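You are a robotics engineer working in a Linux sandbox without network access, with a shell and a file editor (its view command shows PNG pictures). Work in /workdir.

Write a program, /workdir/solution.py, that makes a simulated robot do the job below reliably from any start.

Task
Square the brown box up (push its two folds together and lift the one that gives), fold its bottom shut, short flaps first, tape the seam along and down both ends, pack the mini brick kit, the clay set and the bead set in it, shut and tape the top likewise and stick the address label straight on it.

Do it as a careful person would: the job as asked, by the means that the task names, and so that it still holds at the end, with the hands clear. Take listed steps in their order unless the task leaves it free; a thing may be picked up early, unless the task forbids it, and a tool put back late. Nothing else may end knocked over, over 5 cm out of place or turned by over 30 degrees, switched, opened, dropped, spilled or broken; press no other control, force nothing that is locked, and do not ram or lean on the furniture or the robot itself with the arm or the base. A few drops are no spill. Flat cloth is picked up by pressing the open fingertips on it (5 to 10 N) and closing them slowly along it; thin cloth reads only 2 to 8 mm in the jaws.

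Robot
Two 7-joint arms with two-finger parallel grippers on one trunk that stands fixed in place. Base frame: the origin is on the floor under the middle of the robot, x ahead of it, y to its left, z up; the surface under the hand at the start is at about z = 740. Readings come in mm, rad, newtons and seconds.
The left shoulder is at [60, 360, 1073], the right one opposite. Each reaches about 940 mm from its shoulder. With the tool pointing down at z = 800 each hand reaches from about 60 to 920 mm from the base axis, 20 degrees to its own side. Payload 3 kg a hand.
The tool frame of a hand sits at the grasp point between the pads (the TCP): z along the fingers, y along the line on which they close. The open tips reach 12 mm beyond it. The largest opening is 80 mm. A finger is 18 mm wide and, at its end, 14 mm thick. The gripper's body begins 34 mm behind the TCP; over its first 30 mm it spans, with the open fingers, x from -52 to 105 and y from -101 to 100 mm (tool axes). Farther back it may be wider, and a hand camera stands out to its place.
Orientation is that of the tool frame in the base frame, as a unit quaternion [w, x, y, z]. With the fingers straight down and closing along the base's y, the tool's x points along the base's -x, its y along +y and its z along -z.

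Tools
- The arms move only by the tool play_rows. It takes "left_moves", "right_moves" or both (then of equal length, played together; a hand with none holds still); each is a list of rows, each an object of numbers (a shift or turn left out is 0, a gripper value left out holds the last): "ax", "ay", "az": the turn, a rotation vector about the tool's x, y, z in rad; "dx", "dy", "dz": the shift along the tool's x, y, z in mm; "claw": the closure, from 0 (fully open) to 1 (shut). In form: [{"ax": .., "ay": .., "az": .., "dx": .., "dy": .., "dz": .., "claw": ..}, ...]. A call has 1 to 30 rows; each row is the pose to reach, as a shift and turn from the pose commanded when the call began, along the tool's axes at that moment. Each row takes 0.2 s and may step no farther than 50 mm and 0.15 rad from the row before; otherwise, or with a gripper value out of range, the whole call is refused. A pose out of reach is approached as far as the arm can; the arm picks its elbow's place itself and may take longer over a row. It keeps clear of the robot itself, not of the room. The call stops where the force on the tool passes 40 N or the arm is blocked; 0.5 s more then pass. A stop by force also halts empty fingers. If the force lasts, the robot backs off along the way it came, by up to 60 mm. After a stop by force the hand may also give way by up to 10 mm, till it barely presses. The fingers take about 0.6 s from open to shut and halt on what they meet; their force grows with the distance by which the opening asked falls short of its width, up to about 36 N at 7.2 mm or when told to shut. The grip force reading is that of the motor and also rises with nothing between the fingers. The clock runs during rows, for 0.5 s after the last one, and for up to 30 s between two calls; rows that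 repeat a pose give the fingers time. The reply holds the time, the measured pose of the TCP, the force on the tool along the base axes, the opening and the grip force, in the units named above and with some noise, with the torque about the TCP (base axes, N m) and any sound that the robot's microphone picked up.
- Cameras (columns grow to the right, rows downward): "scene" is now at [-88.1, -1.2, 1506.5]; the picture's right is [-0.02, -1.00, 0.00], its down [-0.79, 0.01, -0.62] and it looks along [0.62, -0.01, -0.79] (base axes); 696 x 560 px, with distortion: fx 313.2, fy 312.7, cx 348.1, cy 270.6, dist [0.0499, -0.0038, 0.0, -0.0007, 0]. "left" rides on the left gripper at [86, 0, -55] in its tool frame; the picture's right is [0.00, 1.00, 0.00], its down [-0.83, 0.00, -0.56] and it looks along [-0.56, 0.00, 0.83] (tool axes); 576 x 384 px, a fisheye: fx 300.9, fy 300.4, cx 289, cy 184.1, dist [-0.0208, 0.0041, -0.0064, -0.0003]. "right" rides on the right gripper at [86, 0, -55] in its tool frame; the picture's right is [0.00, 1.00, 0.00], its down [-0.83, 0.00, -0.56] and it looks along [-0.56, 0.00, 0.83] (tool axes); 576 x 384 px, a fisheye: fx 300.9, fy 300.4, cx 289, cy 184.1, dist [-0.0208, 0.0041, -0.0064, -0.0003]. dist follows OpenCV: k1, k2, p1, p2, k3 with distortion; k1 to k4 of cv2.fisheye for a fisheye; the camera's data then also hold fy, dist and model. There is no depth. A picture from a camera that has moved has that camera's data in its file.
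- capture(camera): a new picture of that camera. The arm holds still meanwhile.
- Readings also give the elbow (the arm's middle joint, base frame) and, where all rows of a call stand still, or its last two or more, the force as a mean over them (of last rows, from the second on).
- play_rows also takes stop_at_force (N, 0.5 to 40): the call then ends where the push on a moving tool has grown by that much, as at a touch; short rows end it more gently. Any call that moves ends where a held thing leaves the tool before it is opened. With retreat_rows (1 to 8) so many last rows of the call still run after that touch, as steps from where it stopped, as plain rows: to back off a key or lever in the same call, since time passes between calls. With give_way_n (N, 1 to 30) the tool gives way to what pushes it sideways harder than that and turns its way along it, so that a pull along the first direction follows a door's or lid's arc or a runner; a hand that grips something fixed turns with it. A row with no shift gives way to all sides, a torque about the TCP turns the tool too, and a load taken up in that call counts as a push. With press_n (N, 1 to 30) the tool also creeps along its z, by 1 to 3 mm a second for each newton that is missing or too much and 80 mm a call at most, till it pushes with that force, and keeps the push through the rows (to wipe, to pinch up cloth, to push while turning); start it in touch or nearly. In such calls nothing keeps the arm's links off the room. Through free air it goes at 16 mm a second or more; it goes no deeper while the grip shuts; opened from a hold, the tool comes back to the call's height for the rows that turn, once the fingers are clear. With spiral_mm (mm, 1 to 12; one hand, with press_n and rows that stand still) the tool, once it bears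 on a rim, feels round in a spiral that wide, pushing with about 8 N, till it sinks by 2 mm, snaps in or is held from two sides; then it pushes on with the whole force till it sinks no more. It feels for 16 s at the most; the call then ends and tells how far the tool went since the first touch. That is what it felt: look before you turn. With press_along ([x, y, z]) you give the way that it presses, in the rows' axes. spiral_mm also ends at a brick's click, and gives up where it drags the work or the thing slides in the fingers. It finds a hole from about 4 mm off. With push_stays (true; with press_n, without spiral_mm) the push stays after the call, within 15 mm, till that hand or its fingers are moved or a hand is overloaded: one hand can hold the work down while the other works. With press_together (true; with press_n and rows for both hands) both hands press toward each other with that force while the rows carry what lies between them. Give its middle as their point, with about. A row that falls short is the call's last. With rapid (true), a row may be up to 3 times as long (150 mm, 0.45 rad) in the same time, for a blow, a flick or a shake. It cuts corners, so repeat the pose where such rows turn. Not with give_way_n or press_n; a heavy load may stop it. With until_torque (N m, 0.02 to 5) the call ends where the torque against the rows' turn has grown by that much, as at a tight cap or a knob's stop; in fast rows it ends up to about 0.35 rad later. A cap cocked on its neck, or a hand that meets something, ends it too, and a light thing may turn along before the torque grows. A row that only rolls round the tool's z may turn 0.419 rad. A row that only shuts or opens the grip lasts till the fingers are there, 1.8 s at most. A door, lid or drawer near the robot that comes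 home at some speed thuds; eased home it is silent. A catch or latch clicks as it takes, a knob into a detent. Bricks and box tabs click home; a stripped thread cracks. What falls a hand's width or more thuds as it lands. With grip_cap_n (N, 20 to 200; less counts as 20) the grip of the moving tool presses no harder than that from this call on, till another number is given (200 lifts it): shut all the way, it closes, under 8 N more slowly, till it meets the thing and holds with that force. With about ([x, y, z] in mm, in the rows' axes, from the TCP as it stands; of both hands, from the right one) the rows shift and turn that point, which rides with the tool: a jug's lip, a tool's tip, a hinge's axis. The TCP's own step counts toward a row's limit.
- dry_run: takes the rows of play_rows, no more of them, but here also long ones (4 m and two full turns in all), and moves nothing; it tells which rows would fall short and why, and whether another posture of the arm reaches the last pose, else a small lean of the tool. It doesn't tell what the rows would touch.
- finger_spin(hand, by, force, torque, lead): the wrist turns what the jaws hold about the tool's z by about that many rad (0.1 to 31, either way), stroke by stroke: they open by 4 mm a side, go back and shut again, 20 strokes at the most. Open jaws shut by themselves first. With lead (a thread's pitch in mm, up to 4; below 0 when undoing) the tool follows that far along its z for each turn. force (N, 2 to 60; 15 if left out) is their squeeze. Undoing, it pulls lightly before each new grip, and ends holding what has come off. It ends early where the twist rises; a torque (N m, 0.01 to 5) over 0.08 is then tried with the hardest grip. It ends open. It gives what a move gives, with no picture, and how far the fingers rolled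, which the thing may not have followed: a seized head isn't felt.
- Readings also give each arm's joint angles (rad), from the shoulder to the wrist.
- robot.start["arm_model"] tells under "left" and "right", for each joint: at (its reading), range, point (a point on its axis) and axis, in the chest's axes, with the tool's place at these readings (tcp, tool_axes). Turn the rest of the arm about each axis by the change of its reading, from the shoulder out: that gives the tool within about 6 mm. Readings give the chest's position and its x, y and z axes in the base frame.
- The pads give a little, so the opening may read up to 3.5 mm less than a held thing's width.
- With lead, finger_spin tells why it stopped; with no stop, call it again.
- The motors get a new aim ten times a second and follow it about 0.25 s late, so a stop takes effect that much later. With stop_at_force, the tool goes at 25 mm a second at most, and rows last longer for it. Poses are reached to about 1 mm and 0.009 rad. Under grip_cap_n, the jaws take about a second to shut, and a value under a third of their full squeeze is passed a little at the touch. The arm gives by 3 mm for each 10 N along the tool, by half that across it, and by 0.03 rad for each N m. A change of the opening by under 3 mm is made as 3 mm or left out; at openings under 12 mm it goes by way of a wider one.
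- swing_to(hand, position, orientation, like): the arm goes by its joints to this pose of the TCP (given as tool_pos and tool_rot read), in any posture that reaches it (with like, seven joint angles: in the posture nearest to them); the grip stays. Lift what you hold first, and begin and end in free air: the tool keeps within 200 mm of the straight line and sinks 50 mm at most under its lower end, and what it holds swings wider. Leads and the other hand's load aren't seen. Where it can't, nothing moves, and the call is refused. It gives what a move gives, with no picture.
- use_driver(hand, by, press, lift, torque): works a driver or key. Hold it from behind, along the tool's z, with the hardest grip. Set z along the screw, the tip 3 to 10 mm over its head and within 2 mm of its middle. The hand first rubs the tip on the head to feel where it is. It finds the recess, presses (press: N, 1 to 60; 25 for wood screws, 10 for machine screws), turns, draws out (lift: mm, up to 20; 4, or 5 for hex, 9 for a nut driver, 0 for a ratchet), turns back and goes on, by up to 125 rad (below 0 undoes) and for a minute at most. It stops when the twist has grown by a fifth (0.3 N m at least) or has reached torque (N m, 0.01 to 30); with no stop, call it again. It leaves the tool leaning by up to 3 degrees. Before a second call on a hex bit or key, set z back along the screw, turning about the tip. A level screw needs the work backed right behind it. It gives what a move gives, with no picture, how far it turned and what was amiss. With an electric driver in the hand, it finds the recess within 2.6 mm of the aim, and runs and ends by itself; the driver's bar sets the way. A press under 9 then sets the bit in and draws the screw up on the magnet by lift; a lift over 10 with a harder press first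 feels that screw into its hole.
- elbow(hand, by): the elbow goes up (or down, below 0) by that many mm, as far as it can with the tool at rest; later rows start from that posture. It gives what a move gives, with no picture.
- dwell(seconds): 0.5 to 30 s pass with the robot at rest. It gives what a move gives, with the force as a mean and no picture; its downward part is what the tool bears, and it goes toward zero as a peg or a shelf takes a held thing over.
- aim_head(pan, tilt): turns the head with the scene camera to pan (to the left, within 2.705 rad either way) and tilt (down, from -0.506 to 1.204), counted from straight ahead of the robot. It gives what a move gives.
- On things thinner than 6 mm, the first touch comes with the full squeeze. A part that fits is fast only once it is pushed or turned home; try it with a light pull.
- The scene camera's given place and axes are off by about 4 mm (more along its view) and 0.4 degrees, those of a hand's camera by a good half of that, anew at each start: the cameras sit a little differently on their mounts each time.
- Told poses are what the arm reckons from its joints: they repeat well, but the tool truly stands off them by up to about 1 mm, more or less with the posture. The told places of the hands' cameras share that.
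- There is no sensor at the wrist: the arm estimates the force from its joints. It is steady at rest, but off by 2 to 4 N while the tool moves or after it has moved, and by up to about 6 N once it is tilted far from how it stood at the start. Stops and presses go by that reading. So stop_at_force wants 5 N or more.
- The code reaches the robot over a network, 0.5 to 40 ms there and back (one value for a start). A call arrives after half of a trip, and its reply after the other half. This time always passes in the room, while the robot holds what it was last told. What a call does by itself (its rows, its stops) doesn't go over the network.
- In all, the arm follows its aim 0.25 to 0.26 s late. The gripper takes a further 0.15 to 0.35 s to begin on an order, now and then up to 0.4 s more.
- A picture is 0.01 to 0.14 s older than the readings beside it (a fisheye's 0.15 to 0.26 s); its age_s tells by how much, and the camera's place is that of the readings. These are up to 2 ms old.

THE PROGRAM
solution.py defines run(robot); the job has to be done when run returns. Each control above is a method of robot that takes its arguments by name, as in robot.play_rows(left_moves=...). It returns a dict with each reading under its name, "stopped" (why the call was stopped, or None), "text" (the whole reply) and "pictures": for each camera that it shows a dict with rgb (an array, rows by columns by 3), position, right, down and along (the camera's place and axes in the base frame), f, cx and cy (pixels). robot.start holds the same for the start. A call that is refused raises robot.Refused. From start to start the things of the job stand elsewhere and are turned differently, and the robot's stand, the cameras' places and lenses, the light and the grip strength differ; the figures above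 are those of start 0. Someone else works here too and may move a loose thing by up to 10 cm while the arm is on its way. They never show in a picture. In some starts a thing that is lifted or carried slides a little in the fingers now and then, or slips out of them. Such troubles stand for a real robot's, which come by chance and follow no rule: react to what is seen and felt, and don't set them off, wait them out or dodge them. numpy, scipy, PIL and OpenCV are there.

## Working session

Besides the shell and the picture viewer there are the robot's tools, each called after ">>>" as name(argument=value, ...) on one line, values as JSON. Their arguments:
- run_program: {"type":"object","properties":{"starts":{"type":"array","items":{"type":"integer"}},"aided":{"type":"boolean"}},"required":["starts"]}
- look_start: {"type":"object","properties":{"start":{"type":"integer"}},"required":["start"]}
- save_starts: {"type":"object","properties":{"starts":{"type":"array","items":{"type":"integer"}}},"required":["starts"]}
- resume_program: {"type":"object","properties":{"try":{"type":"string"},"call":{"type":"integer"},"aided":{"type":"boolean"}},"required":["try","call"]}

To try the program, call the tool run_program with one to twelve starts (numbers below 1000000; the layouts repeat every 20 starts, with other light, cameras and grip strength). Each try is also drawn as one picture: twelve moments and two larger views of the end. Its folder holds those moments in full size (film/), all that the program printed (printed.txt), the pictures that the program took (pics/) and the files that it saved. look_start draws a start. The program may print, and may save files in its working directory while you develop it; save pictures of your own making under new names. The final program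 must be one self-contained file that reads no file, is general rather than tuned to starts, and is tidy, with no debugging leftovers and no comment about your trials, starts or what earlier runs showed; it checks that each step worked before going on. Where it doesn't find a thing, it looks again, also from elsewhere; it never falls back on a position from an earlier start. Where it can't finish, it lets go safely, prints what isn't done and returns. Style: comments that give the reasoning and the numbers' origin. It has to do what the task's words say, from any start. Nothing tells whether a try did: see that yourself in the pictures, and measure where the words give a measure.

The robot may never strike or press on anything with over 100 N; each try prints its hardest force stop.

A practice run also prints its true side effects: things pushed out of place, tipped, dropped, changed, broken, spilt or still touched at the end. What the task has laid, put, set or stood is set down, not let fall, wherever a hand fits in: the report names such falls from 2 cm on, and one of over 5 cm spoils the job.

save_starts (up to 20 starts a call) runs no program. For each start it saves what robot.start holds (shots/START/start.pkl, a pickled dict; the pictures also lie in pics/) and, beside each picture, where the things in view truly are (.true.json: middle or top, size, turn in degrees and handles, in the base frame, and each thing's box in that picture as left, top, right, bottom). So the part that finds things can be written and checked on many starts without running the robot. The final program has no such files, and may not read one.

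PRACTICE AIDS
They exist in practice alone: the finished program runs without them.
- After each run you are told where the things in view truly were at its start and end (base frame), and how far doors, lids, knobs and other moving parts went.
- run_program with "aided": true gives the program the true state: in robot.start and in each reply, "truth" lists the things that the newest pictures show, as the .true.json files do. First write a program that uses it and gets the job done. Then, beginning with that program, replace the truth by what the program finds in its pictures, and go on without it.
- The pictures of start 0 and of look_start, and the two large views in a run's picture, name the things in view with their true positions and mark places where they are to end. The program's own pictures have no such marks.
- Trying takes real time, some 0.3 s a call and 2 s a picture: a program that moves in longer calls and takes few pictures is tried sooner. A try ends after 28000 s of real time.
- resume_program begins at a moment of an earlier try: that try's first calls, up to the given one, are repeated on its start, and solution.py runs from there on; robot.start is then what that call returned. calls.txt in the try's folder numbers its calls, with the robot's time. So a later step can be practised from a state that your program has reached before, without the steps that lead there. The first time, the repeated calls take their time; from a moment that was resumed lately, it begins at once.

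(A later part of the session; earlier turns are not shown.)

```bash
cd /workdir; cat src/5_paths* src/6_rig*
```

```text
# ---------------------------------------------------------------------------------- the paths
# Each function gives poses, most of them for both hands as {hand: [pose, ...]}.  The planner checks
# the very poses that are played later.
TOE, HEEL = vec(-9, 0, 12), vec(9, 0, 12)  # the fingertips' edges away from the camera and on its side
SIDES = {"left": 1, "right": -1}           # the left hand takes the box's +u end and its near side
HOME = {"left": (vec(490, 120, 1120), lean(X, -20)), "right": (vec(500, -440, 1120), lean(X, -20))}


def both(poses):
    """From a list of {hand: pose} to {hand: list of poses}."""
    return {hand: [pose[hand] for pose in poses] for hand in poses[0]}


def folds(place, angle, squeeze, raised=0.0):
    """Fingers at the two folds of the flat box at `place`, as it opens to a parallelogram of `angle`.

    The right fold rises straight up and the left one is pushed under it, so that the hands and the
    box keep to the patch of table that the flat box covered.
    """
    u = heading(place[2])
    left = vec(place[0], place[1], TABLE + 2) + u * (FLAT_LONG - min(170 * (1 - cosd(angle)), 130))
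    span = 240 + 170 * cosd(angle) + 2 * BOARD * sind(angle) - squeeze
    right = left - u * math.sqrt(span ** 2 - raised ** 2) + Z * (raised + max(0, 177 * sind(angle) - 14))
    tip = float(np.interp(angle, (35, 75), (0, 25)))  # keeps the gripper's body off the rising wall
    return {"left": put(left + Z * 18 * sind(tip), lean(-u, tip), TOE), "right": put(right, lean(u), TOE)}


def at_folds(place, gap, height):
    u = heading(place[2])
    return {hand: put(vec(place[0], place[1], TABLE + 2 + height) + s * u * (FLAT_LONG + gap), lean(-s * u), TOE)
            for hand, s in SIDES.items()}


def on_flat(place, height):
    """Both hands' fingertips over the flat box's walls, to slide it by."""
    u = heading(place[2])
    return {hand: put(vec(place[0], place[1], TABLE + 10 + height) + s * u * 110, lean(-s * u), 12 * Z)
            for hand, s in SIDES.items()}


def opening_up(place):
    """The hands' whole way from over the flat box till it is square."""
    return both([at_folds(place, 8, 110), at_folds(place, 8, 0)] + [folds(place, angle, 0) for angle in range(0, 91, 15)])


def opened(place):
    """Where `folds` leaves the box."""
    centre = vec(place[0], place[1], 0) + heading(place[2]) * (FLAT_LONG - 130 - HALF_LONG)
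    return Box((centre[0], centre[1], place[2]), 90)


def overfold(box):
    """The right hand's body rides on the top corner and shears the lying box over to 135 degrees."""
    foot = vec(box.place[0], box.place[1], TABLE) - box.u * (HALF_LONG - BOARD)
    return [(foot + box.u * (2.5 * tip - 13) + Z * float(np.interp(tip, (0, 25, 40), (139, 135, 126))), lean(box.u, -tip))
            for tip in range(0, 41, 5)]


class Carry:
    """The box between the fingertips of both hands, on its way from one place and tilt to another.

    The hands lean in by 43 degrees, the least that keeps their bodies off the end walls, and roll with
    the box about its long axis.  `spot` is the point of the end wall that they hold (across, along the
    tube): as high as it can be at both ends of the way, which keeps the hands above the other things.
    """

    SPOTS = {(90, 180): (-35, -15), (180, 90): (-35, -15), (90, 0): (-45, 26)}
    CLAW = 0.62
    LIFT = TABLE + 255  # turning, the flaps' corners sweep a circle of 163 mm, which has to pass over the feeder

    def __init__(self, box, goal, roll):
        self.box, self.goal, self.roll = box, goal, roll
        self.spot = self.SPOTS[box.tilt, goal.tilt]

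    def hands(self, share, gap, rise=0.0, height=None):
        """Both hands when that share of the way is done, `gap` off the walls."""
        centre = self.box.centre + (self.goal.centre - self.box.centre) * share
        centre[2] = (centre[2] if height is None else height) + rise
        u = heading(self.box.place[2] + (self.goal.place[2] - self.box.place[2]) * share)
        tilt = (self.goal.tilt - self.box.tilt) * share
        point = centre + turn(u, self.box.tilt + tilt) @ (np.cross(u, Z) * self.spot[0] + Z * self.spot[1])
        return {hand: put(point + s * u * (HALF_LONG + gap), turn(u, self.roll + tilt) @ lean(-s * u, 43), TOE)
                for hand, s in SIDES.items()}

    def arrive(self):
        return [self.hands(0, 45, 110), self.hands(0, 16, 25), self.hands(0, 8)]

    def travel(self, gap):
        return [self.hands(share, gap, height=self.LIFT) for share in np.linspace(0, 1, 7)] + [self.hands(1, gap, 12)]

    def leave(self):
        return [self.hands(1, 12), self.hands(1, 18, 25), self.hands(1, 45, 110)]

    def whole(self):
        return both(self.arrive() + self.travel(0) + self.leave())


def pinch_flap(box, hand, end, height=0.0):
    """A hand astride the upper edge of its own long flap of the upright box, the camera toward one end."""
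    return (box.centre - SIDES[hand] * box.v * (HALF_WIDE - BOARD / 2) + Z * (LONG_HINGE + FLAP - 10 + height),
            lean(end * box.u))


def on_flap(angle, radius, thickness=BOARD / 2):
    """(inward, up) from a flap's crease to a point on its outer face, when it is folded in by `angle`."""
    return radius * sind(angle) - thickness * cosd(angle), radius * cosd(angle) + thickness * sind(angle)


def short_flaps(box, track):
    """Open hands, upright, whose inner fingers follow a track (inward, up) from the short flaps' creases."""
    crease = box.centre + Z * SHORT_HINGE
    return [{hand: put(crease + s * box.u * (HALF_LONG - BOARD / 2 - inward) + Z * up, lean(box.v), vec(0, -s * 54, 12))
             for hand, s in SIDES.items()} for inward, up in track]


def long_flaps(box, track, tip=40):
    """Hands on the near and the far side whose fingertips follow a track (inward, up) from the long flaps' creases.

    They work 60 mm toward the +u end, which leaves the other end free for the hand that takes over.
    """
    crease = box.centre + Z * LONG_HINGE + box.u * 60
    return [{hand: put(crease - s * box.v * (HALF_WIDE - BOARD / 2 - inward) + Z * up, lean(s * box.v, tip), TOE)
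             for hand, s in SIDES.items()} for inward, up in track]


# Fingertips go round with a flap instead of sliding on it: rubber on card grips too well to slide under load.
SHORT_TRACK = [(-20, 125), (-9, 55), (8, 54), (22, 46), (33, 30), (37, 12), (37, 0), (35, -12)]
DEEP_TRACK = [(33, -24), (30, -30), (26, -33), (22, -35)]  # on to 170 degrees: a crease gives back 42 % of its fold
LONG_TRACK = [(-45, 115), (-9, 58), (10, 56), (28, 45), (42, 25), (46, 9)]
SCOOP_TRACK = [(-115, 110), (-112, -12)] + [on_flap(angle, radius, 4) for angle, radius in (
    (-98, 70), (-75, 70), (-50, 68), (-25, 64), (0, 58))] + LONG_TRACK[2:]


def splay(box):
    """Both hands bend the long flaps outward from inside, and then rise off them.

    They begin leaning, which keeps the wrists apart, and end upright, which keeps the cameras off the flaps.
    """
    track = [(-60, 170, 16), (14, 115, 16), (10, 48, 16)]
    track += [(*on_flap(-angle, 46, -2), max(0, 16 - angle / 3)) for angle in (10, 30, 50, 70, 90, 110, 130, 145)]
    crease = box.centre + Z * LONG_HINGE
    return [{hand: put(crease - s * box.v * (HALF_WIDE - BOARD / 2 - inward) + Z * up, lean(s * box.v, tip), HEEL)
             for hand, s in SIDES.items()} for inward, up, tip in track + [(-34, -24, 0), (-40, -5, 0), (-40, 60, 0)]]


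def over_short_flaps(box, height):
    """The open left hand with a finger on the end of each short flap, leaning away from the far side."""
    return put(box.centre + Z * (SHORT_HINGE + height) - box.v * 42, lean(box.v, 20), TOE)


def over_seam(box, angle, press=0.0):
    """The open left hand with one finger on the near flap and one past its edge, as the flap stands at `angle`.

    When the flap is down, the second finger lies on the far flap, so one hand holds both.  The hand
    leans to the near side by 35 degrees, under the right arm that will reach across for the taping.
    """
    crease = box.centre + Z * (LONG_HINGE - press) - box.v * (HALF_WIDE - BOARD / 2)
    inward, up = on_flap(angle, 86)
    across = box.v * sind(angle) + Z * cosd(angle)
    y = box.u * cosd(20) - across * sind(20)
    z = lean(box.v, 35)[:, 2]
    z = unit(z - y * (y @ z))
    return put(crease + box.v * inward + Z * up - box.u * 58, np.column_stack([np.cross(y, z), y, z]), HEEL)


def beside_seam(box, height):
    """The left hand on the near flap, clear of the 60 mm wide gun that runs along the seam."""
    return put(box.top - box.v * 58 + box.u * 10 + Z * height, lean(box.v, 45), HEEL)


def gun_pose(box, grasp, along, up, pitch):
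    """The hand that holds the gun with its roller's axis `along` the seam (from the middle) and `up` from the top.

    The gun runs from the +u end to the -u end.  `pitch` is the angle between its handle and that way;
    `grasp` is the pose of the hand in the gun's axes.
    """
    x, y = box.u * cosd(pitch) - Z * sind(pitch), box.u * sind(pitch) + Z * cosd(pitch)
    R = np.column_stack([x, y, np.cross(x, y)])
    return box.top - box.u * along + Z * up + R @ (grasp[0] - GUN_ROLLER), R @ grasp[1]


PLAIN_GRASP = (GUN_GRIP, lean(X))


def grasp_at(place, grasp):
    """A pose given in a thing's axes, when that thing lies at `place`."""
    R = turn(Z, place[2])
    return vec(place[0], place[1], TABLE) + R @ grasp[0], R @ grasp[1]


def set_grasps(thing):
    """A set is held across its middle by its top 11 mm, with the camera toward one end or the other."""
    return [(Z * (thing.shape[0][:, 2].max() + 1), lean(end * X)) for end in (1, -1)]


def into_box(box, name, end, height):
    """The hand that holds a set `height` over the place where it lets go.

    The gripper's body is wider than the box, so the two big sets are lowered till it meets the rim.
    They go side by side, with the hand rolled by 7 degrees so that the body's inner end dips into the
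    box.  The small one goes across on top, between the ends of the short flaps, with the body inside.
    """
    if name == "bead set":
        return vec(*box.place[:2], TABLE + 82 + height), lean(end * box.v)
    side = -1 if name == "brick kit" else 1
    return box.top + box.v * side * 28 + Z * (height - 42), turn(box.u, -7 * side) @ lean(end * box.u)


def taping(box, gun):
    """Both hands from the hand-over till the tape is cut, roughly.

    The left one takes the flaps over; the right one fetches the gun from its place and runs it up the
    first end, along the seam and down the other end, while the left one makes way.
    """
    take = grasp_at(gun, PLAIN_GRASP)
    run = [gun_pose(box, PLAIN_GRASP, *stop) for stop in (
        (-185, 110, 90), (-165, -50, 92), (-135, -50, 92), (-135, 0, 90), (-70, 12, 80), (-70, 12, 80), (123, 12, 42),
        (135, 0, 35), (135, -55, 30), (150, -55, 60), (170, 80, 55))]
    right = [raised(take, 1100), raised(take, 1100), take, raised(take, run[0][0][2])] + run
    return {"left": [over_seam(box, 35)] + [over_seam(box, 90)] * 8 + [beside_seam(box, 0)] * 6, "right": right}


# ---------------------------------------------------------------------------------- the robot
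class Stopped(Trouble):
    """The robot ended a move early."""


class Rig:
    """The robot, commanded in poses of the base frame."""

    TRAVEL = 1130  # hands cross the table and change posture this high, 110 mm over the standing box

    def __init__(self, robot):
        self.robot, self.reply = robot, robot.start
        self.arms = {hand: Arm(robot.start, hand) for hand in HANDS}
        self.aim = {hand: self.pose(hand) for hand in HANDS}
        self.casts = {}   # each camera's picture of the table's grey
        self.sounds = ""

    def call(self, control, **arguments):
        self.reply = getattr(self.robot, control)(**arguments)
        self.sounds += "".join(line for line in self.reply["text"].splitlines() if line.startswith("heard"))
        return self.reply

    def pose(self, hand):
        w, x, y, z = self.reply[hand + "_tool_rot"]
        return np.array(self.reply[hand + "_tool_pos"]), Rotation.from_quat([x, y, z, w]).as_matrix()

    def joints(self, hand):
        return np.array([self.reply[hand + "_joint angles"]])

    def force(self, hand):
        return np.array(self.reply[hand + "_ft_force"])

    def opening(self, hand):
        return self.reply[hand + "_grip_width"]

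    def move(self, paths, pace=45, claw=None):
        """Plays {hand: [pose, ...]} at no more than `pace` mm a row (0.2 s)."""
        rows = subdivide({hand: [self.aim[hand], *path] for hand, path in paths.items()}, pace, 0.14)
        for first in range(1, max(map(len, rows.values())), 30):
            moves = {}
            for hand in rows:
                origin, axes = self.aim[hand]
                moves[hand + "_moves"] = [
                    dict(zip(("dx", "dy", "dz", "ax", "ay", "az", "claw"),
                             map(float, [*axes.T @ (p - origin), *rotvec(axes.T @ R), *[claw] * (claw is not None)])))
                    for p, R in rows[hand][first:first + 30]]
                self.aim[hand] = rows[hand][first:first + 30][-1]
            reply = self.call("play_rows", **moves)
            if reply["stopped"] or "out of reach" in reply["text"]:
                for hand in HANDS if reply["stopped"] else rows:
                    self.aim[hand] = self.pose(hand)
                raise Stopped(reply["stopped"] or "a pose was out of reach")

    def go(self, poses, pace=45, claw=None):
        self.move({hand: [pose] for hand, pose in poses.items()}, pace, claw)

    def grip(self, hand, claw):
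        self.move({hand: [self.aim[hand]] * 2}, claw=claw)

    def feel(self, poses, push, goal, depths):
        """Goes to poses(depth), depth by depth, till push() has grown by `goal`.  Gives that depth, or None."""
        before = push()
        for depth in depths:
            self.go(poses(depth))
            if push() - before >= goal:
                return depth
        return None

    # ------------------------------------------------------------------------------ postures
    def choices(self, paths, entering=(), staying=()):
        """Ways to play paths side by side, the best first: (ease, {hand: posture to swing to beforehand, or None}).

        A hand that is `entering` comes to its path from above, as it stands or after a swing.  One that
        is `staying` goes on from where it is.  Any other is taken to be free to choose its posture later.
        """
        steps = subdivide({hand: [self.aim[hand] if hand in staying else raised(path[0], self.TRAVEL), *path]
                           for hand, path in paths.items()}, 40, 0.14)
        count = max(map(len, steps.values()))
        eases, postures, balls = {}, {}, {}
        for hand, arm in self.arms.items():
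            now = self.joints(hand)
            ease, starts, trail = vec(0.5), [None], np.tile(now, (count, 1, 1))
            if hand in staying:
                ease, trail = arm.follow(now, steps[hand])
            elif hand in entering:
                lead = [self.aim[hand], raised(self.aim[hand], self.TRAVEL), steps[hand][0]]
                before, way = arm.follow(now, subdivide({hand: lead}, 40, 0.14)[hand])
                starts = np.vstack([way[-1], arm.postures(steps[hand][0])])
                ease, trail = arm.follow(starts, steps[hand])
                ease[0] = min(ease[0], before[0])
                # A swing takes time and is less foreseeable, so it has to be clearly better.
                ease[1:] -= np.clip(ease[1:], 0, 0.5) * (0.4 + 0.03 * np.abs(starts[1:] - now).sum(1))
                starts = [None, *starts[1:]]
            elif hand in paths:
                starts = arm.postures(steps[hand][0])
                if not len(starts):
                    return []
                ease, trail = arm.follow(starts, steps[hand])
            centres, radii = arm.balls(trail[::2].reshape(-1, 7))
            centres = centres.reshape(-1, len(ease), len(radii), 3)
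            if entering and hand in paths.keys() - {*entering, *staying}:  # till then, it stands where it is
                centres = np.concatenate([centres, np.broadcast_to(arm.balls(now)[0], centres.shape)], 2)
                radii = np.tile(radii, 2)
            eases[hand], postures[hand], balls[hand] = ease, starts, (centres, radii)
        # The robot stops by itself where these balls come within 30 mm of each other.
        apart = (gaps(balls["left"], balls["right"]) - 30) / 100 if entering or len(paths) == 2 else 0.5
        score = np.minimum(np.minimum.outer(eases["left"], eases["right"]), apart)
        score += 1e-3 * np.add.outer(eases["left"], eases["right"])
        order = np.dstack(np.unravel_index(np.argsort(-score, axis=None), score.shape))[0]
        return [(score[i, j], {"left": postures["left"][i], "right": postures["right"][j]}) for i, j in order]

    def swing(self, hand, pose, posture):
        x, y, z, w = map(float, Rotation.from_matrix(pose[1]).as_quat())
        reply = self.call("swing_to", hand=hand, position=pose[0].tolist(), orientation=[w, x, y, z],
                          like=posture.tolist())
        self.aim[hand] = self.pose(hand) if reply["stopped"] else pose
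        if reply["stopped"]:
            raise Stopped(reply["stopped"])

    def enter(self, paths, claw=None, hands=HANDS, staying=()):
        """Brings the hands over the starts of their paths, in postures from which these can be played."""
        above = {hand: raised(paths[hand][0], self.TRAVEL) for hand in hands if hand in paths}
        if any(self.aim[hand][0][2] < self.TRAVEL - 1 for hand in above):
            self.go({hand: raised(self.aim[hand], self.TRAVEL) for hand in above})
        refused = []
        for _ in range(8):
            ease, swings = next(((ease, swings) for ease, postures in self.choices(paths, above, staying)
                                 for swings in [{hand: postures[hand] for hand in above if postures[hand] is not None}]
                                 if all(np.abs(q - bad).max() > 0.3 for q in swings.values() for bad in refused)), (-1, {}))
            if ease < -0.15:
                break
            try:
                if len(swings) < len(above):
                    self.go({hand: pose for hand, pose in above.items() if hand not in swings}, claw=claw)
                for hand, posture in swings.items():
                    self.swing(hand, above[hand], posture)
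                if swings and claw is not None:
                    self.go(above, claw=claw)
                return
            except self.robot.Refused:
                refused.append(posture)
        raise Trouble("the arms find no posture for the next step")

    # ------------------------------------------------------------------------------ cameras
    def look(self, *cameras):
        """New views.  The robot's own parts are masked out of them."""
        views = []
        for camera in cameras:
            picture = self.robot.capture(camera=camera)["pictures"][camera]
            balls = [(vec(60, y, z), 100) for y in (360, -360) for z in (780, 870, 960)]
            for hand, arm in self.arms.items():
                if hand != camera:
                    centres, radii = arm.balls(self.joints(hand))
                    balls += zip(centres[0], radii + 8)
                (tcp, R), half = self.pose(hand), self.opening(hand) / 2
                balls += [(tcp + R @ (0, side * (half + y), z), radius) for side in (1, -1)
                          for y, z, radius in ((7, 4, 17), (13, -12, 19), (17, -27, 21))]
                balls += [(tcp + R @ (0, y, -63), 40) for y in range(-90, 91, 20)]
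            views.append(View(picture, balls, self.casts.get(camera)))
            self.casts.setdefault(camera, views[-1].grey)
        return views
```

```bash
cd /workdir; cat src/7_plan*; cat dev/core.py dev/mock.py dev/t3.py dev/t5.py
```

```text
# ---------------------------------------------------------------------------------- the plan
def sweep(paths, opening=60):
    """The points that the hands pass through on {hand: [pose, ...]}, as far as they are low enough to meet anything."""
    points = np.vstack([swept(path, hand_points(opening)) for path in paths.values()])
    return points[points[:, 2] < TABLE + 285]


def only(hand, poses):
    return {hand: [pose[hand] for pose in poses]}


class Planner:
    """Chooses where on the table each stage is done, by the room there and by what the arms can do."""

    ROOM = 5      # the least distance planned from anything; the cameras err by 2 to 3 mm
    EASY = 0.12   # rad from the joints' limits that is good enough

    def __init__(self, rig, edge, gun, fixed, loose):
        self.rig, self.edge, self.gun, self.fixed, self.loose = rig, edge, gun, fixed, loose

    def inside(self, point):
        """How far a point lies in from the table's near edge."""
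        return (vec(point[0], point[1], TABLE) - self.edge[0]) @ self.edge[1]

    def ease(self, *stages):
        """The ease of the hardest of these paths; the rest are not played once one is hopeless."""
        worst = 0.5
        for paths in stages:
            worst = min(worst, max((ease for ease, _ in self.rig.choices(paths)), default=-1))
            if worst < 0:
                break
        return worst

    def pick(self, options, points, stages, tries=14):
        """The first option that has room and is easy, else the easiest.  Those with sets in the way come later."""
        fixed, loose = Obstacles(self.fixed), Obstacles(self.loose)
        roomy = []
        for rank, option in enumerate(options):
            swept_points = points(option)
            if swept_points[:, 2].min() > TABLE - 3 and fixed.room(swept_points) > self.ROOM:
                roomy.append((rank + 40 * (loose.room(swept_points) < self.ROOM), rank, option))
                if len(roomy) >= 2 * tries:
                    break
        best = (0.0, None)
        for *_, option in sorted(roomy)[:tries]:
            best = max(best, (self.ease(*stages(option)), option), key=lambda pair: pair[0])
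            if best[0] >= self.EASY:
                break
        if best[1] is None:
            raise Trouble("there is no place on the table where the arms can do the next step")
        return best[1]

    @staticmethod
    def flat_points(place):
        box = opened(place)
        sheet = placed([brick((-FLAT_LONG, FLAT_LONG), (-FLAT_WIDE, FLAT_WIDE), (5, 9))], place)
        return np.vstack([sweep(opening_up(place), 48), sweep({"right": overfold(box)}, 48), edge_points(sheet),
                          sweep(both(Carry(box, box.moved(box.place, 180), -20).arrive()), 30)])

    def flat_place(self, place):
        """Where the box can be squared: where it lies, or the shortest slide away."""
        shifts = sorted(itertools.product(range(-60, 61, 15), range(-75, 76, 15), (0, -8, 8, -16, 16)),
                        key=lambda s: math.hypot(s[0], s[1], 3 * s[2]))
        fixed, sheet = Obstacles(self.fixed), brick((-FLAT_LONG - 28, FLAT_LONG + 28), (-FLAT_WIDE, FLAT_WIDE), (5, 9))
        places = [place + shift for shift in shifts if self.inside(place + shift) > 95]
        places = [p for p in places if p is places[0] or fixed.room(edge_points(placed([sheet], p), 60)) > 0]
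        return self.pick(places, self.flat_points, lambda p: [opening_up(p), {"right": overfold(opened(p))}])

    def work_stages(self, box):
        """The hands' paths for shutting and taping a box where it stands."""
        stages = [taping(box, self.gun.place), both(short_flaps(box, SHORT_TRACK))]
        if box.tilt == 180:
            return stages + [both(long_flaps(box, LONG_TRACK))]
        scoop = long_flaps(box, SCOOP_TRACK, 25)
        return stages + [only("left", scoop), only("right", scoop), both(splay(box))]

    def work_points(self, box):
        tape, *others = self.work_stages(box)
        splayed = Box(box.place, box.tilt, [0] * 6 + [-90 * (box.tilt == 0)] * 2).parts()
        return np.vstack([sweep({hand: path[4:] for hand, path in tape.items()}), *map(sweep, others),
                          edge_points(splayed[:1] + splayed[5:])])

    @staticmethod
    def carry_points(carry):
        goal = edge_points(carry.goal.parts())
        return np.vstack([sweep(carry.whole(), 30), goal[goal[:, 2] > TABLE]])

    def places(self, best, xs, ys, yaws):
        """Places on a grid, the nearest to `best` first; the box's seam has to be well over the table."""
        grid = [vec(*place) for place in itertools.product(xs, ys, yaws) if self.inside(place) > 88]
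        return sorted(grid, key=lambda place: norm((place - best) * (1, 0.5, 3)))

    def work_places(self):
        """The right arm gets its wrist round the gun only near the robot, with the box turned toward it."""
        return self.places((430, -190, 68), range(400, 521, 15), range(-310, -69, 30), (60, 68, 76))

    def to_bottom_work(self, box):
        """The carry that stands the lying box on its top flaps, where its bottom can be shut and taped."""
        def points(carry):
            return np.vstack([self.carry_points(carry), self.work_points(carry.goal), sweep(both(back(carry).arrive()), 30)])

        def back(carry):
            return Carry(carry.goal, carry.goal.moved(carry.goal.place, 90), 65)

        return self.pick((Carry(box, box.moved(place, 180), roll) for place in self.work_places() for roll in (-25, -10)), points,
                         lambda carry: [both(back(carry).arrive()), carry.whole(), *self.work_stages(carry.goal)])

    def to_side(self, box):
        """The carry that lays it down again, squarely before the robot, where the next grip is easy."""
        def onward(carry):
            return Carry(carry.goal, carry.goal.moved(carry.goal.place, 0), 65)

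        places = self.places((490, -170, 90), range(440, 581, 20), range(-290, -49, 30), (80, 90, 100))
        return self.pick((Carry(box, box.moved(place, 90), 65) for place in places if self.inside(place) > 115),
                         lambda carry: np.vstack([self.carry_points(carry), self.carry_points(onward(carry))]),
                         lambda carry: [carry.whole(), onward(carry).whole()])

    def to_upright(self, box):
        places = [box.place] + self.places(box.place, range(440, 581, 20), range(-290, -49, 30), (80, 90, 100))
        return self.pick((Carry(box, box.moved(place, 0), roll) for place in places for roll in (65, 75)),
                         self.carry_points, lambda carry: [carry.whole()])

    def top_work(self, box):
        """Where the upright box can be packed, shut and taped."""
        return self.pick((box.moved(place) for place in self.work_places()), self.work_points, self.work_stages)

    def aside(self, thing, points):
        """The nearest place for a set that is clear of the points, with room for the fingers beside it."""
        others = Obstacles([other for other in self.fixed + self.loose if other is not thing])
        leftmost = max(other.place[1] for other in self.fixed + self.loose) + 40  # the table is known to reach so far
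        spare = Thing(thing.name, thing.colour, thing.shape)
        for shift in sorted(itertools.product(range(-240, 241, 20), range(-240, 241, 20), (0, -30, 30, -60, 60, 90)), key=norm):
            spare.place = thing.place + shift
            block = edge_points(placed(thing.shape, spare.place), 15)
            if min(map(self.inside, block)) > 0 and spare.place[1] < leftmost and others.room(block) > 12 \
                    and Obstacles([spare]).room(points) > 18 \
                    and any(others.room(swept([grasp_at(spare.place, grasp)], hand_points(76))) > 5 for grasp in set_grasps(thing)):
                return spare.place
        raise Trouble(f"there is no room to set the {thing.name} aside")


import glob,json,pickle,sys,os
for f in sorted(glob.glob('/workdir/src/[1-9]_*.py')): exec(compile(open(f).read(),f,'exec'))
np.set_printoptions(suppress=True,precision=1,linewidth=200)
def load(f):
    f=f[:-4] if f.endswith('.png') else f
    p=json.load(open(f+'.json')); p['rgb']=cv2.imread(f+'.png')[...,::-1].copy(); return p
def truths(n):
    T={}
    for f in glob.glob(f'/workdir/shots/{n}/pics/*.true.json'):
        for t in json.load(open(f))['things']: T[t['name']]=t
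    return T
def tile(ims,cols):
    H=max(i.shape[0] for i in ims);W=max(i.shape[1] for i in ims)
    ims=[np.pad(i,((0,H-i.shape[0]+2),(0,W-i.shape[1]+2),(0,0))) for i in ims]
    while len(ims)%cols: ims.append(np.zeros_like(ims[0]))
    return np.vstack([np.hstack(ims[i:i+cols]) for i in range(0,len(ims),cols)])
def show(view,shapes=(),mask=None):
    h=view.hsv.copy(); h[...,0]%=360; im=np.clip(cv2.cvtColor(h,cv2.COLOR_HSV2BGR)*130,0,255).astype(np.uint8); im[~view.valid]//=3
    if mask is not None:
        cv2.drawContours(im,cv2.findContours(mask.astype(np.uint8),cv2.RETR_LIST,cv2.CHAIN_APPROX_NONE)[0],-1,(255,255,0),1)
    for parts in shapes:
        w,n=outline(view,parts)
        for p in view.pixels(w@np.vstack(parts)): cv2.circle(im,tuple(np.round(p*4).astype(int).tolist()),3,(0,255,255),-1,shift=2)
    return im
exec(open('/workdir/dev/core.py').read())
import time
def layout(n):
    n%=20; T=truths(n); L=pickle.load(open('/workdir/dev/layouts.pkl','rb'))[n]; out={'edge':(L[1][0][0],X.copy())}
    extra={6:{'red tape gun':dict(centre=[429,-596],yaw=10)},15:{'red tape gun':dict(centre=[429,-496],yaw=10)}}
    T.update(extra.get(n,{}))
    for k in('brown box','mini brick kit','clay set','bead set','address label','red tape gun','box leaflet'):
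        if k in T: out[k]=true_place(k,T[k])
        else: out[k]=None
    return out
def true_place(k,g):
    c=vec(*g['centre'][:2],g['yaw'])
    if k=='brown box': c[:2]+=85*heading(c[2])[:2]; c[2]+=180
    if k=='box leaflet': c[2]+=90; c[:2]-=92*heading(c[2])[:2]
    if k=='address label': c[2]+=270
    return c
def q2R(q): return Rotation.from_quat([q[1],q[2],q[3],q[0]]).as_matrix()
class Mock:
    class Refused(Exception): pass
    def __init__(s,n):
        s.start=pickle.load(open(f'/workdir/shots/{n%20}/start.pkl','rb')); s.arms={h:Arm(s.start,h) for h in HANDS}
        s.q={h:np.array([s.start[h+'_joint angles']]) for h in HANDS}; s.cmd={h:(np.array(s.start[h+'_tool_pos']),q2R(s.start[h+'_tool_rot'])) for h in HANDS}
        s.w={h:80. for h in HANDS}; s.t=0; s.calls=0; s.swings=0; s.gap=999; s.room=9
    def reply(s,text=''):
        s.calls+=1; r=dict(stopped=None,text=text,clock=round(s.t,1))
        for h in HANDS:
            p,R,_,_=s.arms[h].forward(s.q[h]); x,y,z,w=Rotation.from_matrix(R[0]).as_quat()
            r.update({h+'_tool_pos':p[0].tolist(),h+'_tool_rot':[w,x,y,z],h+'_ft_force':[0,0,0],h+'_wrist_torque':[0,0,0],h+'_grip_width':s.w[h],h+'_joint angles':s.q[h][0].tolist()})
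        return r
    def play_rows(s,**kw):
        rows={h:kw[h+'_moves'] for h in HANDS if h+'_moves' in kw}; base=dict(s.cmd); s.t+=.5
        assert len({len(r) for r in rows.values()})==1
        for i in range(len(next(iter(rows.values())))):
            s.t+=.2
            for h in rows:
                r=rows[h][i]; p=base[h][0]+base[h][1]@[r['dx'],r['dy'],r['dz']]; R=base[h][1]@Rotation.from_rotvec([r['ax'],r['ay'],r['az']]).as_matrix()
                assert norm(p-s.cmd[h][0])<50 and norm(rotvec(R.T@s.cmd[h][1]))<.15
                s.cmd[h]=(p,R)
                if 'claw' in r: assert 0<=r['claw']<=1; s.w[h]=80*(1-r['claw'])
                for _ in range(5): s.q[h],miss=s.arms[h].approach(s.q[h],(p,R))
                a=s.arms[h]; s.room=min(s.room,np.minimum(s.q[h]-a.low,a.high-s.q[h]).min())
                if miss[0]>.01: return s.reply(f'{h} out of reach {s.q[h]}')
            (cl,rl),(cr,rr)=(s.arms[h].balls(s.q[h]) for h in HANDS); d=cdist(cl[0],cr[0])-rl[:,None]-rr
            if d.min()<s.gap:
                s.gap=d.min(); f=sys._getframe(); st=[]
                while f: 
                    if f.f_code.co_filename.endswith(('8_job.py',)): st.append(f'{f.f_code.co_name}:{f.f_lineno}')
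                    f=f.f_back
                s.where=f"{st} row {i} balls {[int(x) for x in np.unravel_index(d.argmin(),d.shape)]} L{s.cmd['left'][0].round()} {s.q['left'][0]} R{s.cmd['right'][0].round()} {s.q['right'][0]}"
        return s.reply()
    def swing_to(s,hand,position,orientation,like):
        s.q[hand]=np.array([like]); s.cmd[hand]=(np.array(position),q2R(orientation)); s.t+=3; s.swings+=1; return s.reply()
    def dwell(s,seconds): s.t+=seconds; return s.reply()
    def aim_head(s,**k): return s.reply()
exec(open('/workdir/dev/mock.py').read())
LL=pickle.load(open('/workdir/dev/layouts.pkl','rb'))
def world(n):
    L=layout(n); th={'mini brick kit':set_of('brick kit'),'clay set':set_of('clay set'),'bead set':set_of('bead set'),'address label':Label(),'red tape gun':Thing('gun','red',GUN_RED,GUN_BODY),'box leaflet':Leaflet()}
    for k,t in th.items(): t.place=L[k]
    if th['red tape gun'].place is None: th['red tape gun'].place=LL[n][0]['gun']
    if th['box leaflet'].place is None: th['box leaflet'].place=vec(L['edge'][0]+510,L['brown box'][1],0)
    return L,th
if __name__=='__main__':
  for n in eval(sys.argv[1]):
    L,th=world(n); rig=Rig(Mock(n)); T=list(th.values()); P=Planner(rig,(vec(L['edge'][0],0,TABLE),X),T[4],T[3:],T[:3]); t0=time.time()
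    def tag(pts): return ''.join(t.name[1] for t in T[:3] if Obstacles([t]).room(pts)<5)
    pl=P.flat_place(L['brown box']); o=f"{n:2d} e{L['edge'][0]:.0f} slide {pl-L['brown box']} {tag(P.flat_points(pl))} {time.time()-t0:.0f}s"
    c=P.to_bottom_work(opened(pl))
    if c is None: print(o,'no W'); continue
    o+=f" W{c.goal.place} {[round(P.ease(s),2) for s in [c.whole()]+P.work_stages(c.goal)]} {tag(np.vstack([P.carry_points(c),P.work_points(c.goal)]))} {time.time()-t0:.0f}s"
    c=P.to_side(c.goal)
    if c is None: print(o,'no M'); continue
    o+=f" M{c.goal.place} {P.ease(c.whole()):.2f} {tag(P.carry_points(c))} {time.time()-t0:.0f}s"
    w=P.top_work_place(c.goal)
    if w is None: print(o,'no W2'); continue
    b=c.goal.moved(w,0); o+=f" W2{w} {[round(P.ease(s),2) for s in P.work_stages(b)]} {tag(P.work_points(b))} direct {P.ease(Carry(c.goal,b,65).whole()):.2f} {time.time()-t0:.0f}s"
    print(o.replace('np.float64',''),flush=True)
exec(open('/workdir/dev/t3.py').read().split("if __name__")[0])
import traceback
def mockrun(n):
    L,th=world(n); M=Mock(n); J=Job(M); rig=J.rig
    real={'brown box':L['brown box'],'brick kit':th['mini brick kit'].place,'clay set':th['clay set'].place,'bead set':th['bead set'].place,'tape gun':th['red tape gun'].place,'address label':th['address label'].place,'leaflet':th['box leaflet'].place}
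    def find(s,views):
        if s.place is None: s.place=np.array(real[s.name],float)
        return True
    Thing.find=find; rig.look=lambda *c:[None]*len(c); J.edge=(vec(L['edge'][0],0,TABLE),X); J.see_box=lambda *a,**k:0
    def feel(poses,push,goal,depths):
        d=depths[len(depths)//3]; rig.go(poses(d)); M.t+=.7*len(depths)//3; return d
    rig.feel=feel; J.hold_down=lambda h,p,f:rig.go({h:p(0)})
    g0=rig.grip
    def grip(h,c):
        g0(h,c)
        if c==1: f=sys._getframe(1); M.w[h]=f.f_locals.get('width',22); rig.reply=M.reply()
    rig.grip=grip
    o=f'{n:2d}'; t0=time.time(); s0=J.slide; a0=J.take
    def slide(g): nonlocal o; o+=f' slide{(g-J.flat.place).round()}'; s0(g)
    def take(t,w):
        nonlocal o; r=a0(t,w); room=Obstacles([x for x in J.sets+J.fixed if x is not t]).room(swept([grasp_at(t.place,r[1])],hand_points(SETS[t.name][2]+14))); o+=f" {t.name[:2]}{r[0][0].upper()}"+(f'(room {room:.0f})' if room<5 else ''); return r
    J.slide=slide; J.take=take
    for k,st in enumerate(J.steps()):
        M.gap=999; M.room=9; sw=M.swings
        try: st()
        except Trouble as e: o+=f' FAIL {k} {st.__name__}: {e} line {traceback.extract_tb(e.__traceback__)[-2].lineno}'; break
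        if M.gap<30: o+=f' gap{k}={M.gap:.0f}'+(f' {M.where}\n' if os.environ.get('V') else '')
        if M.room<.06: o+=f' lim{k}={M.room:.2f}'
        if st.__name__ in('turn_bottom_up','bring_near','lay_down'): o+=f' {J.box.place.astype(int)}'
    print(o,f'| sim {M.t:.0f}s swings {M.swings} cpu {time.time()-t0:.0f}',flush=True)
if __name__=='__main__':
    for n in eval(sys.argv[1]): mockrun(n)
```

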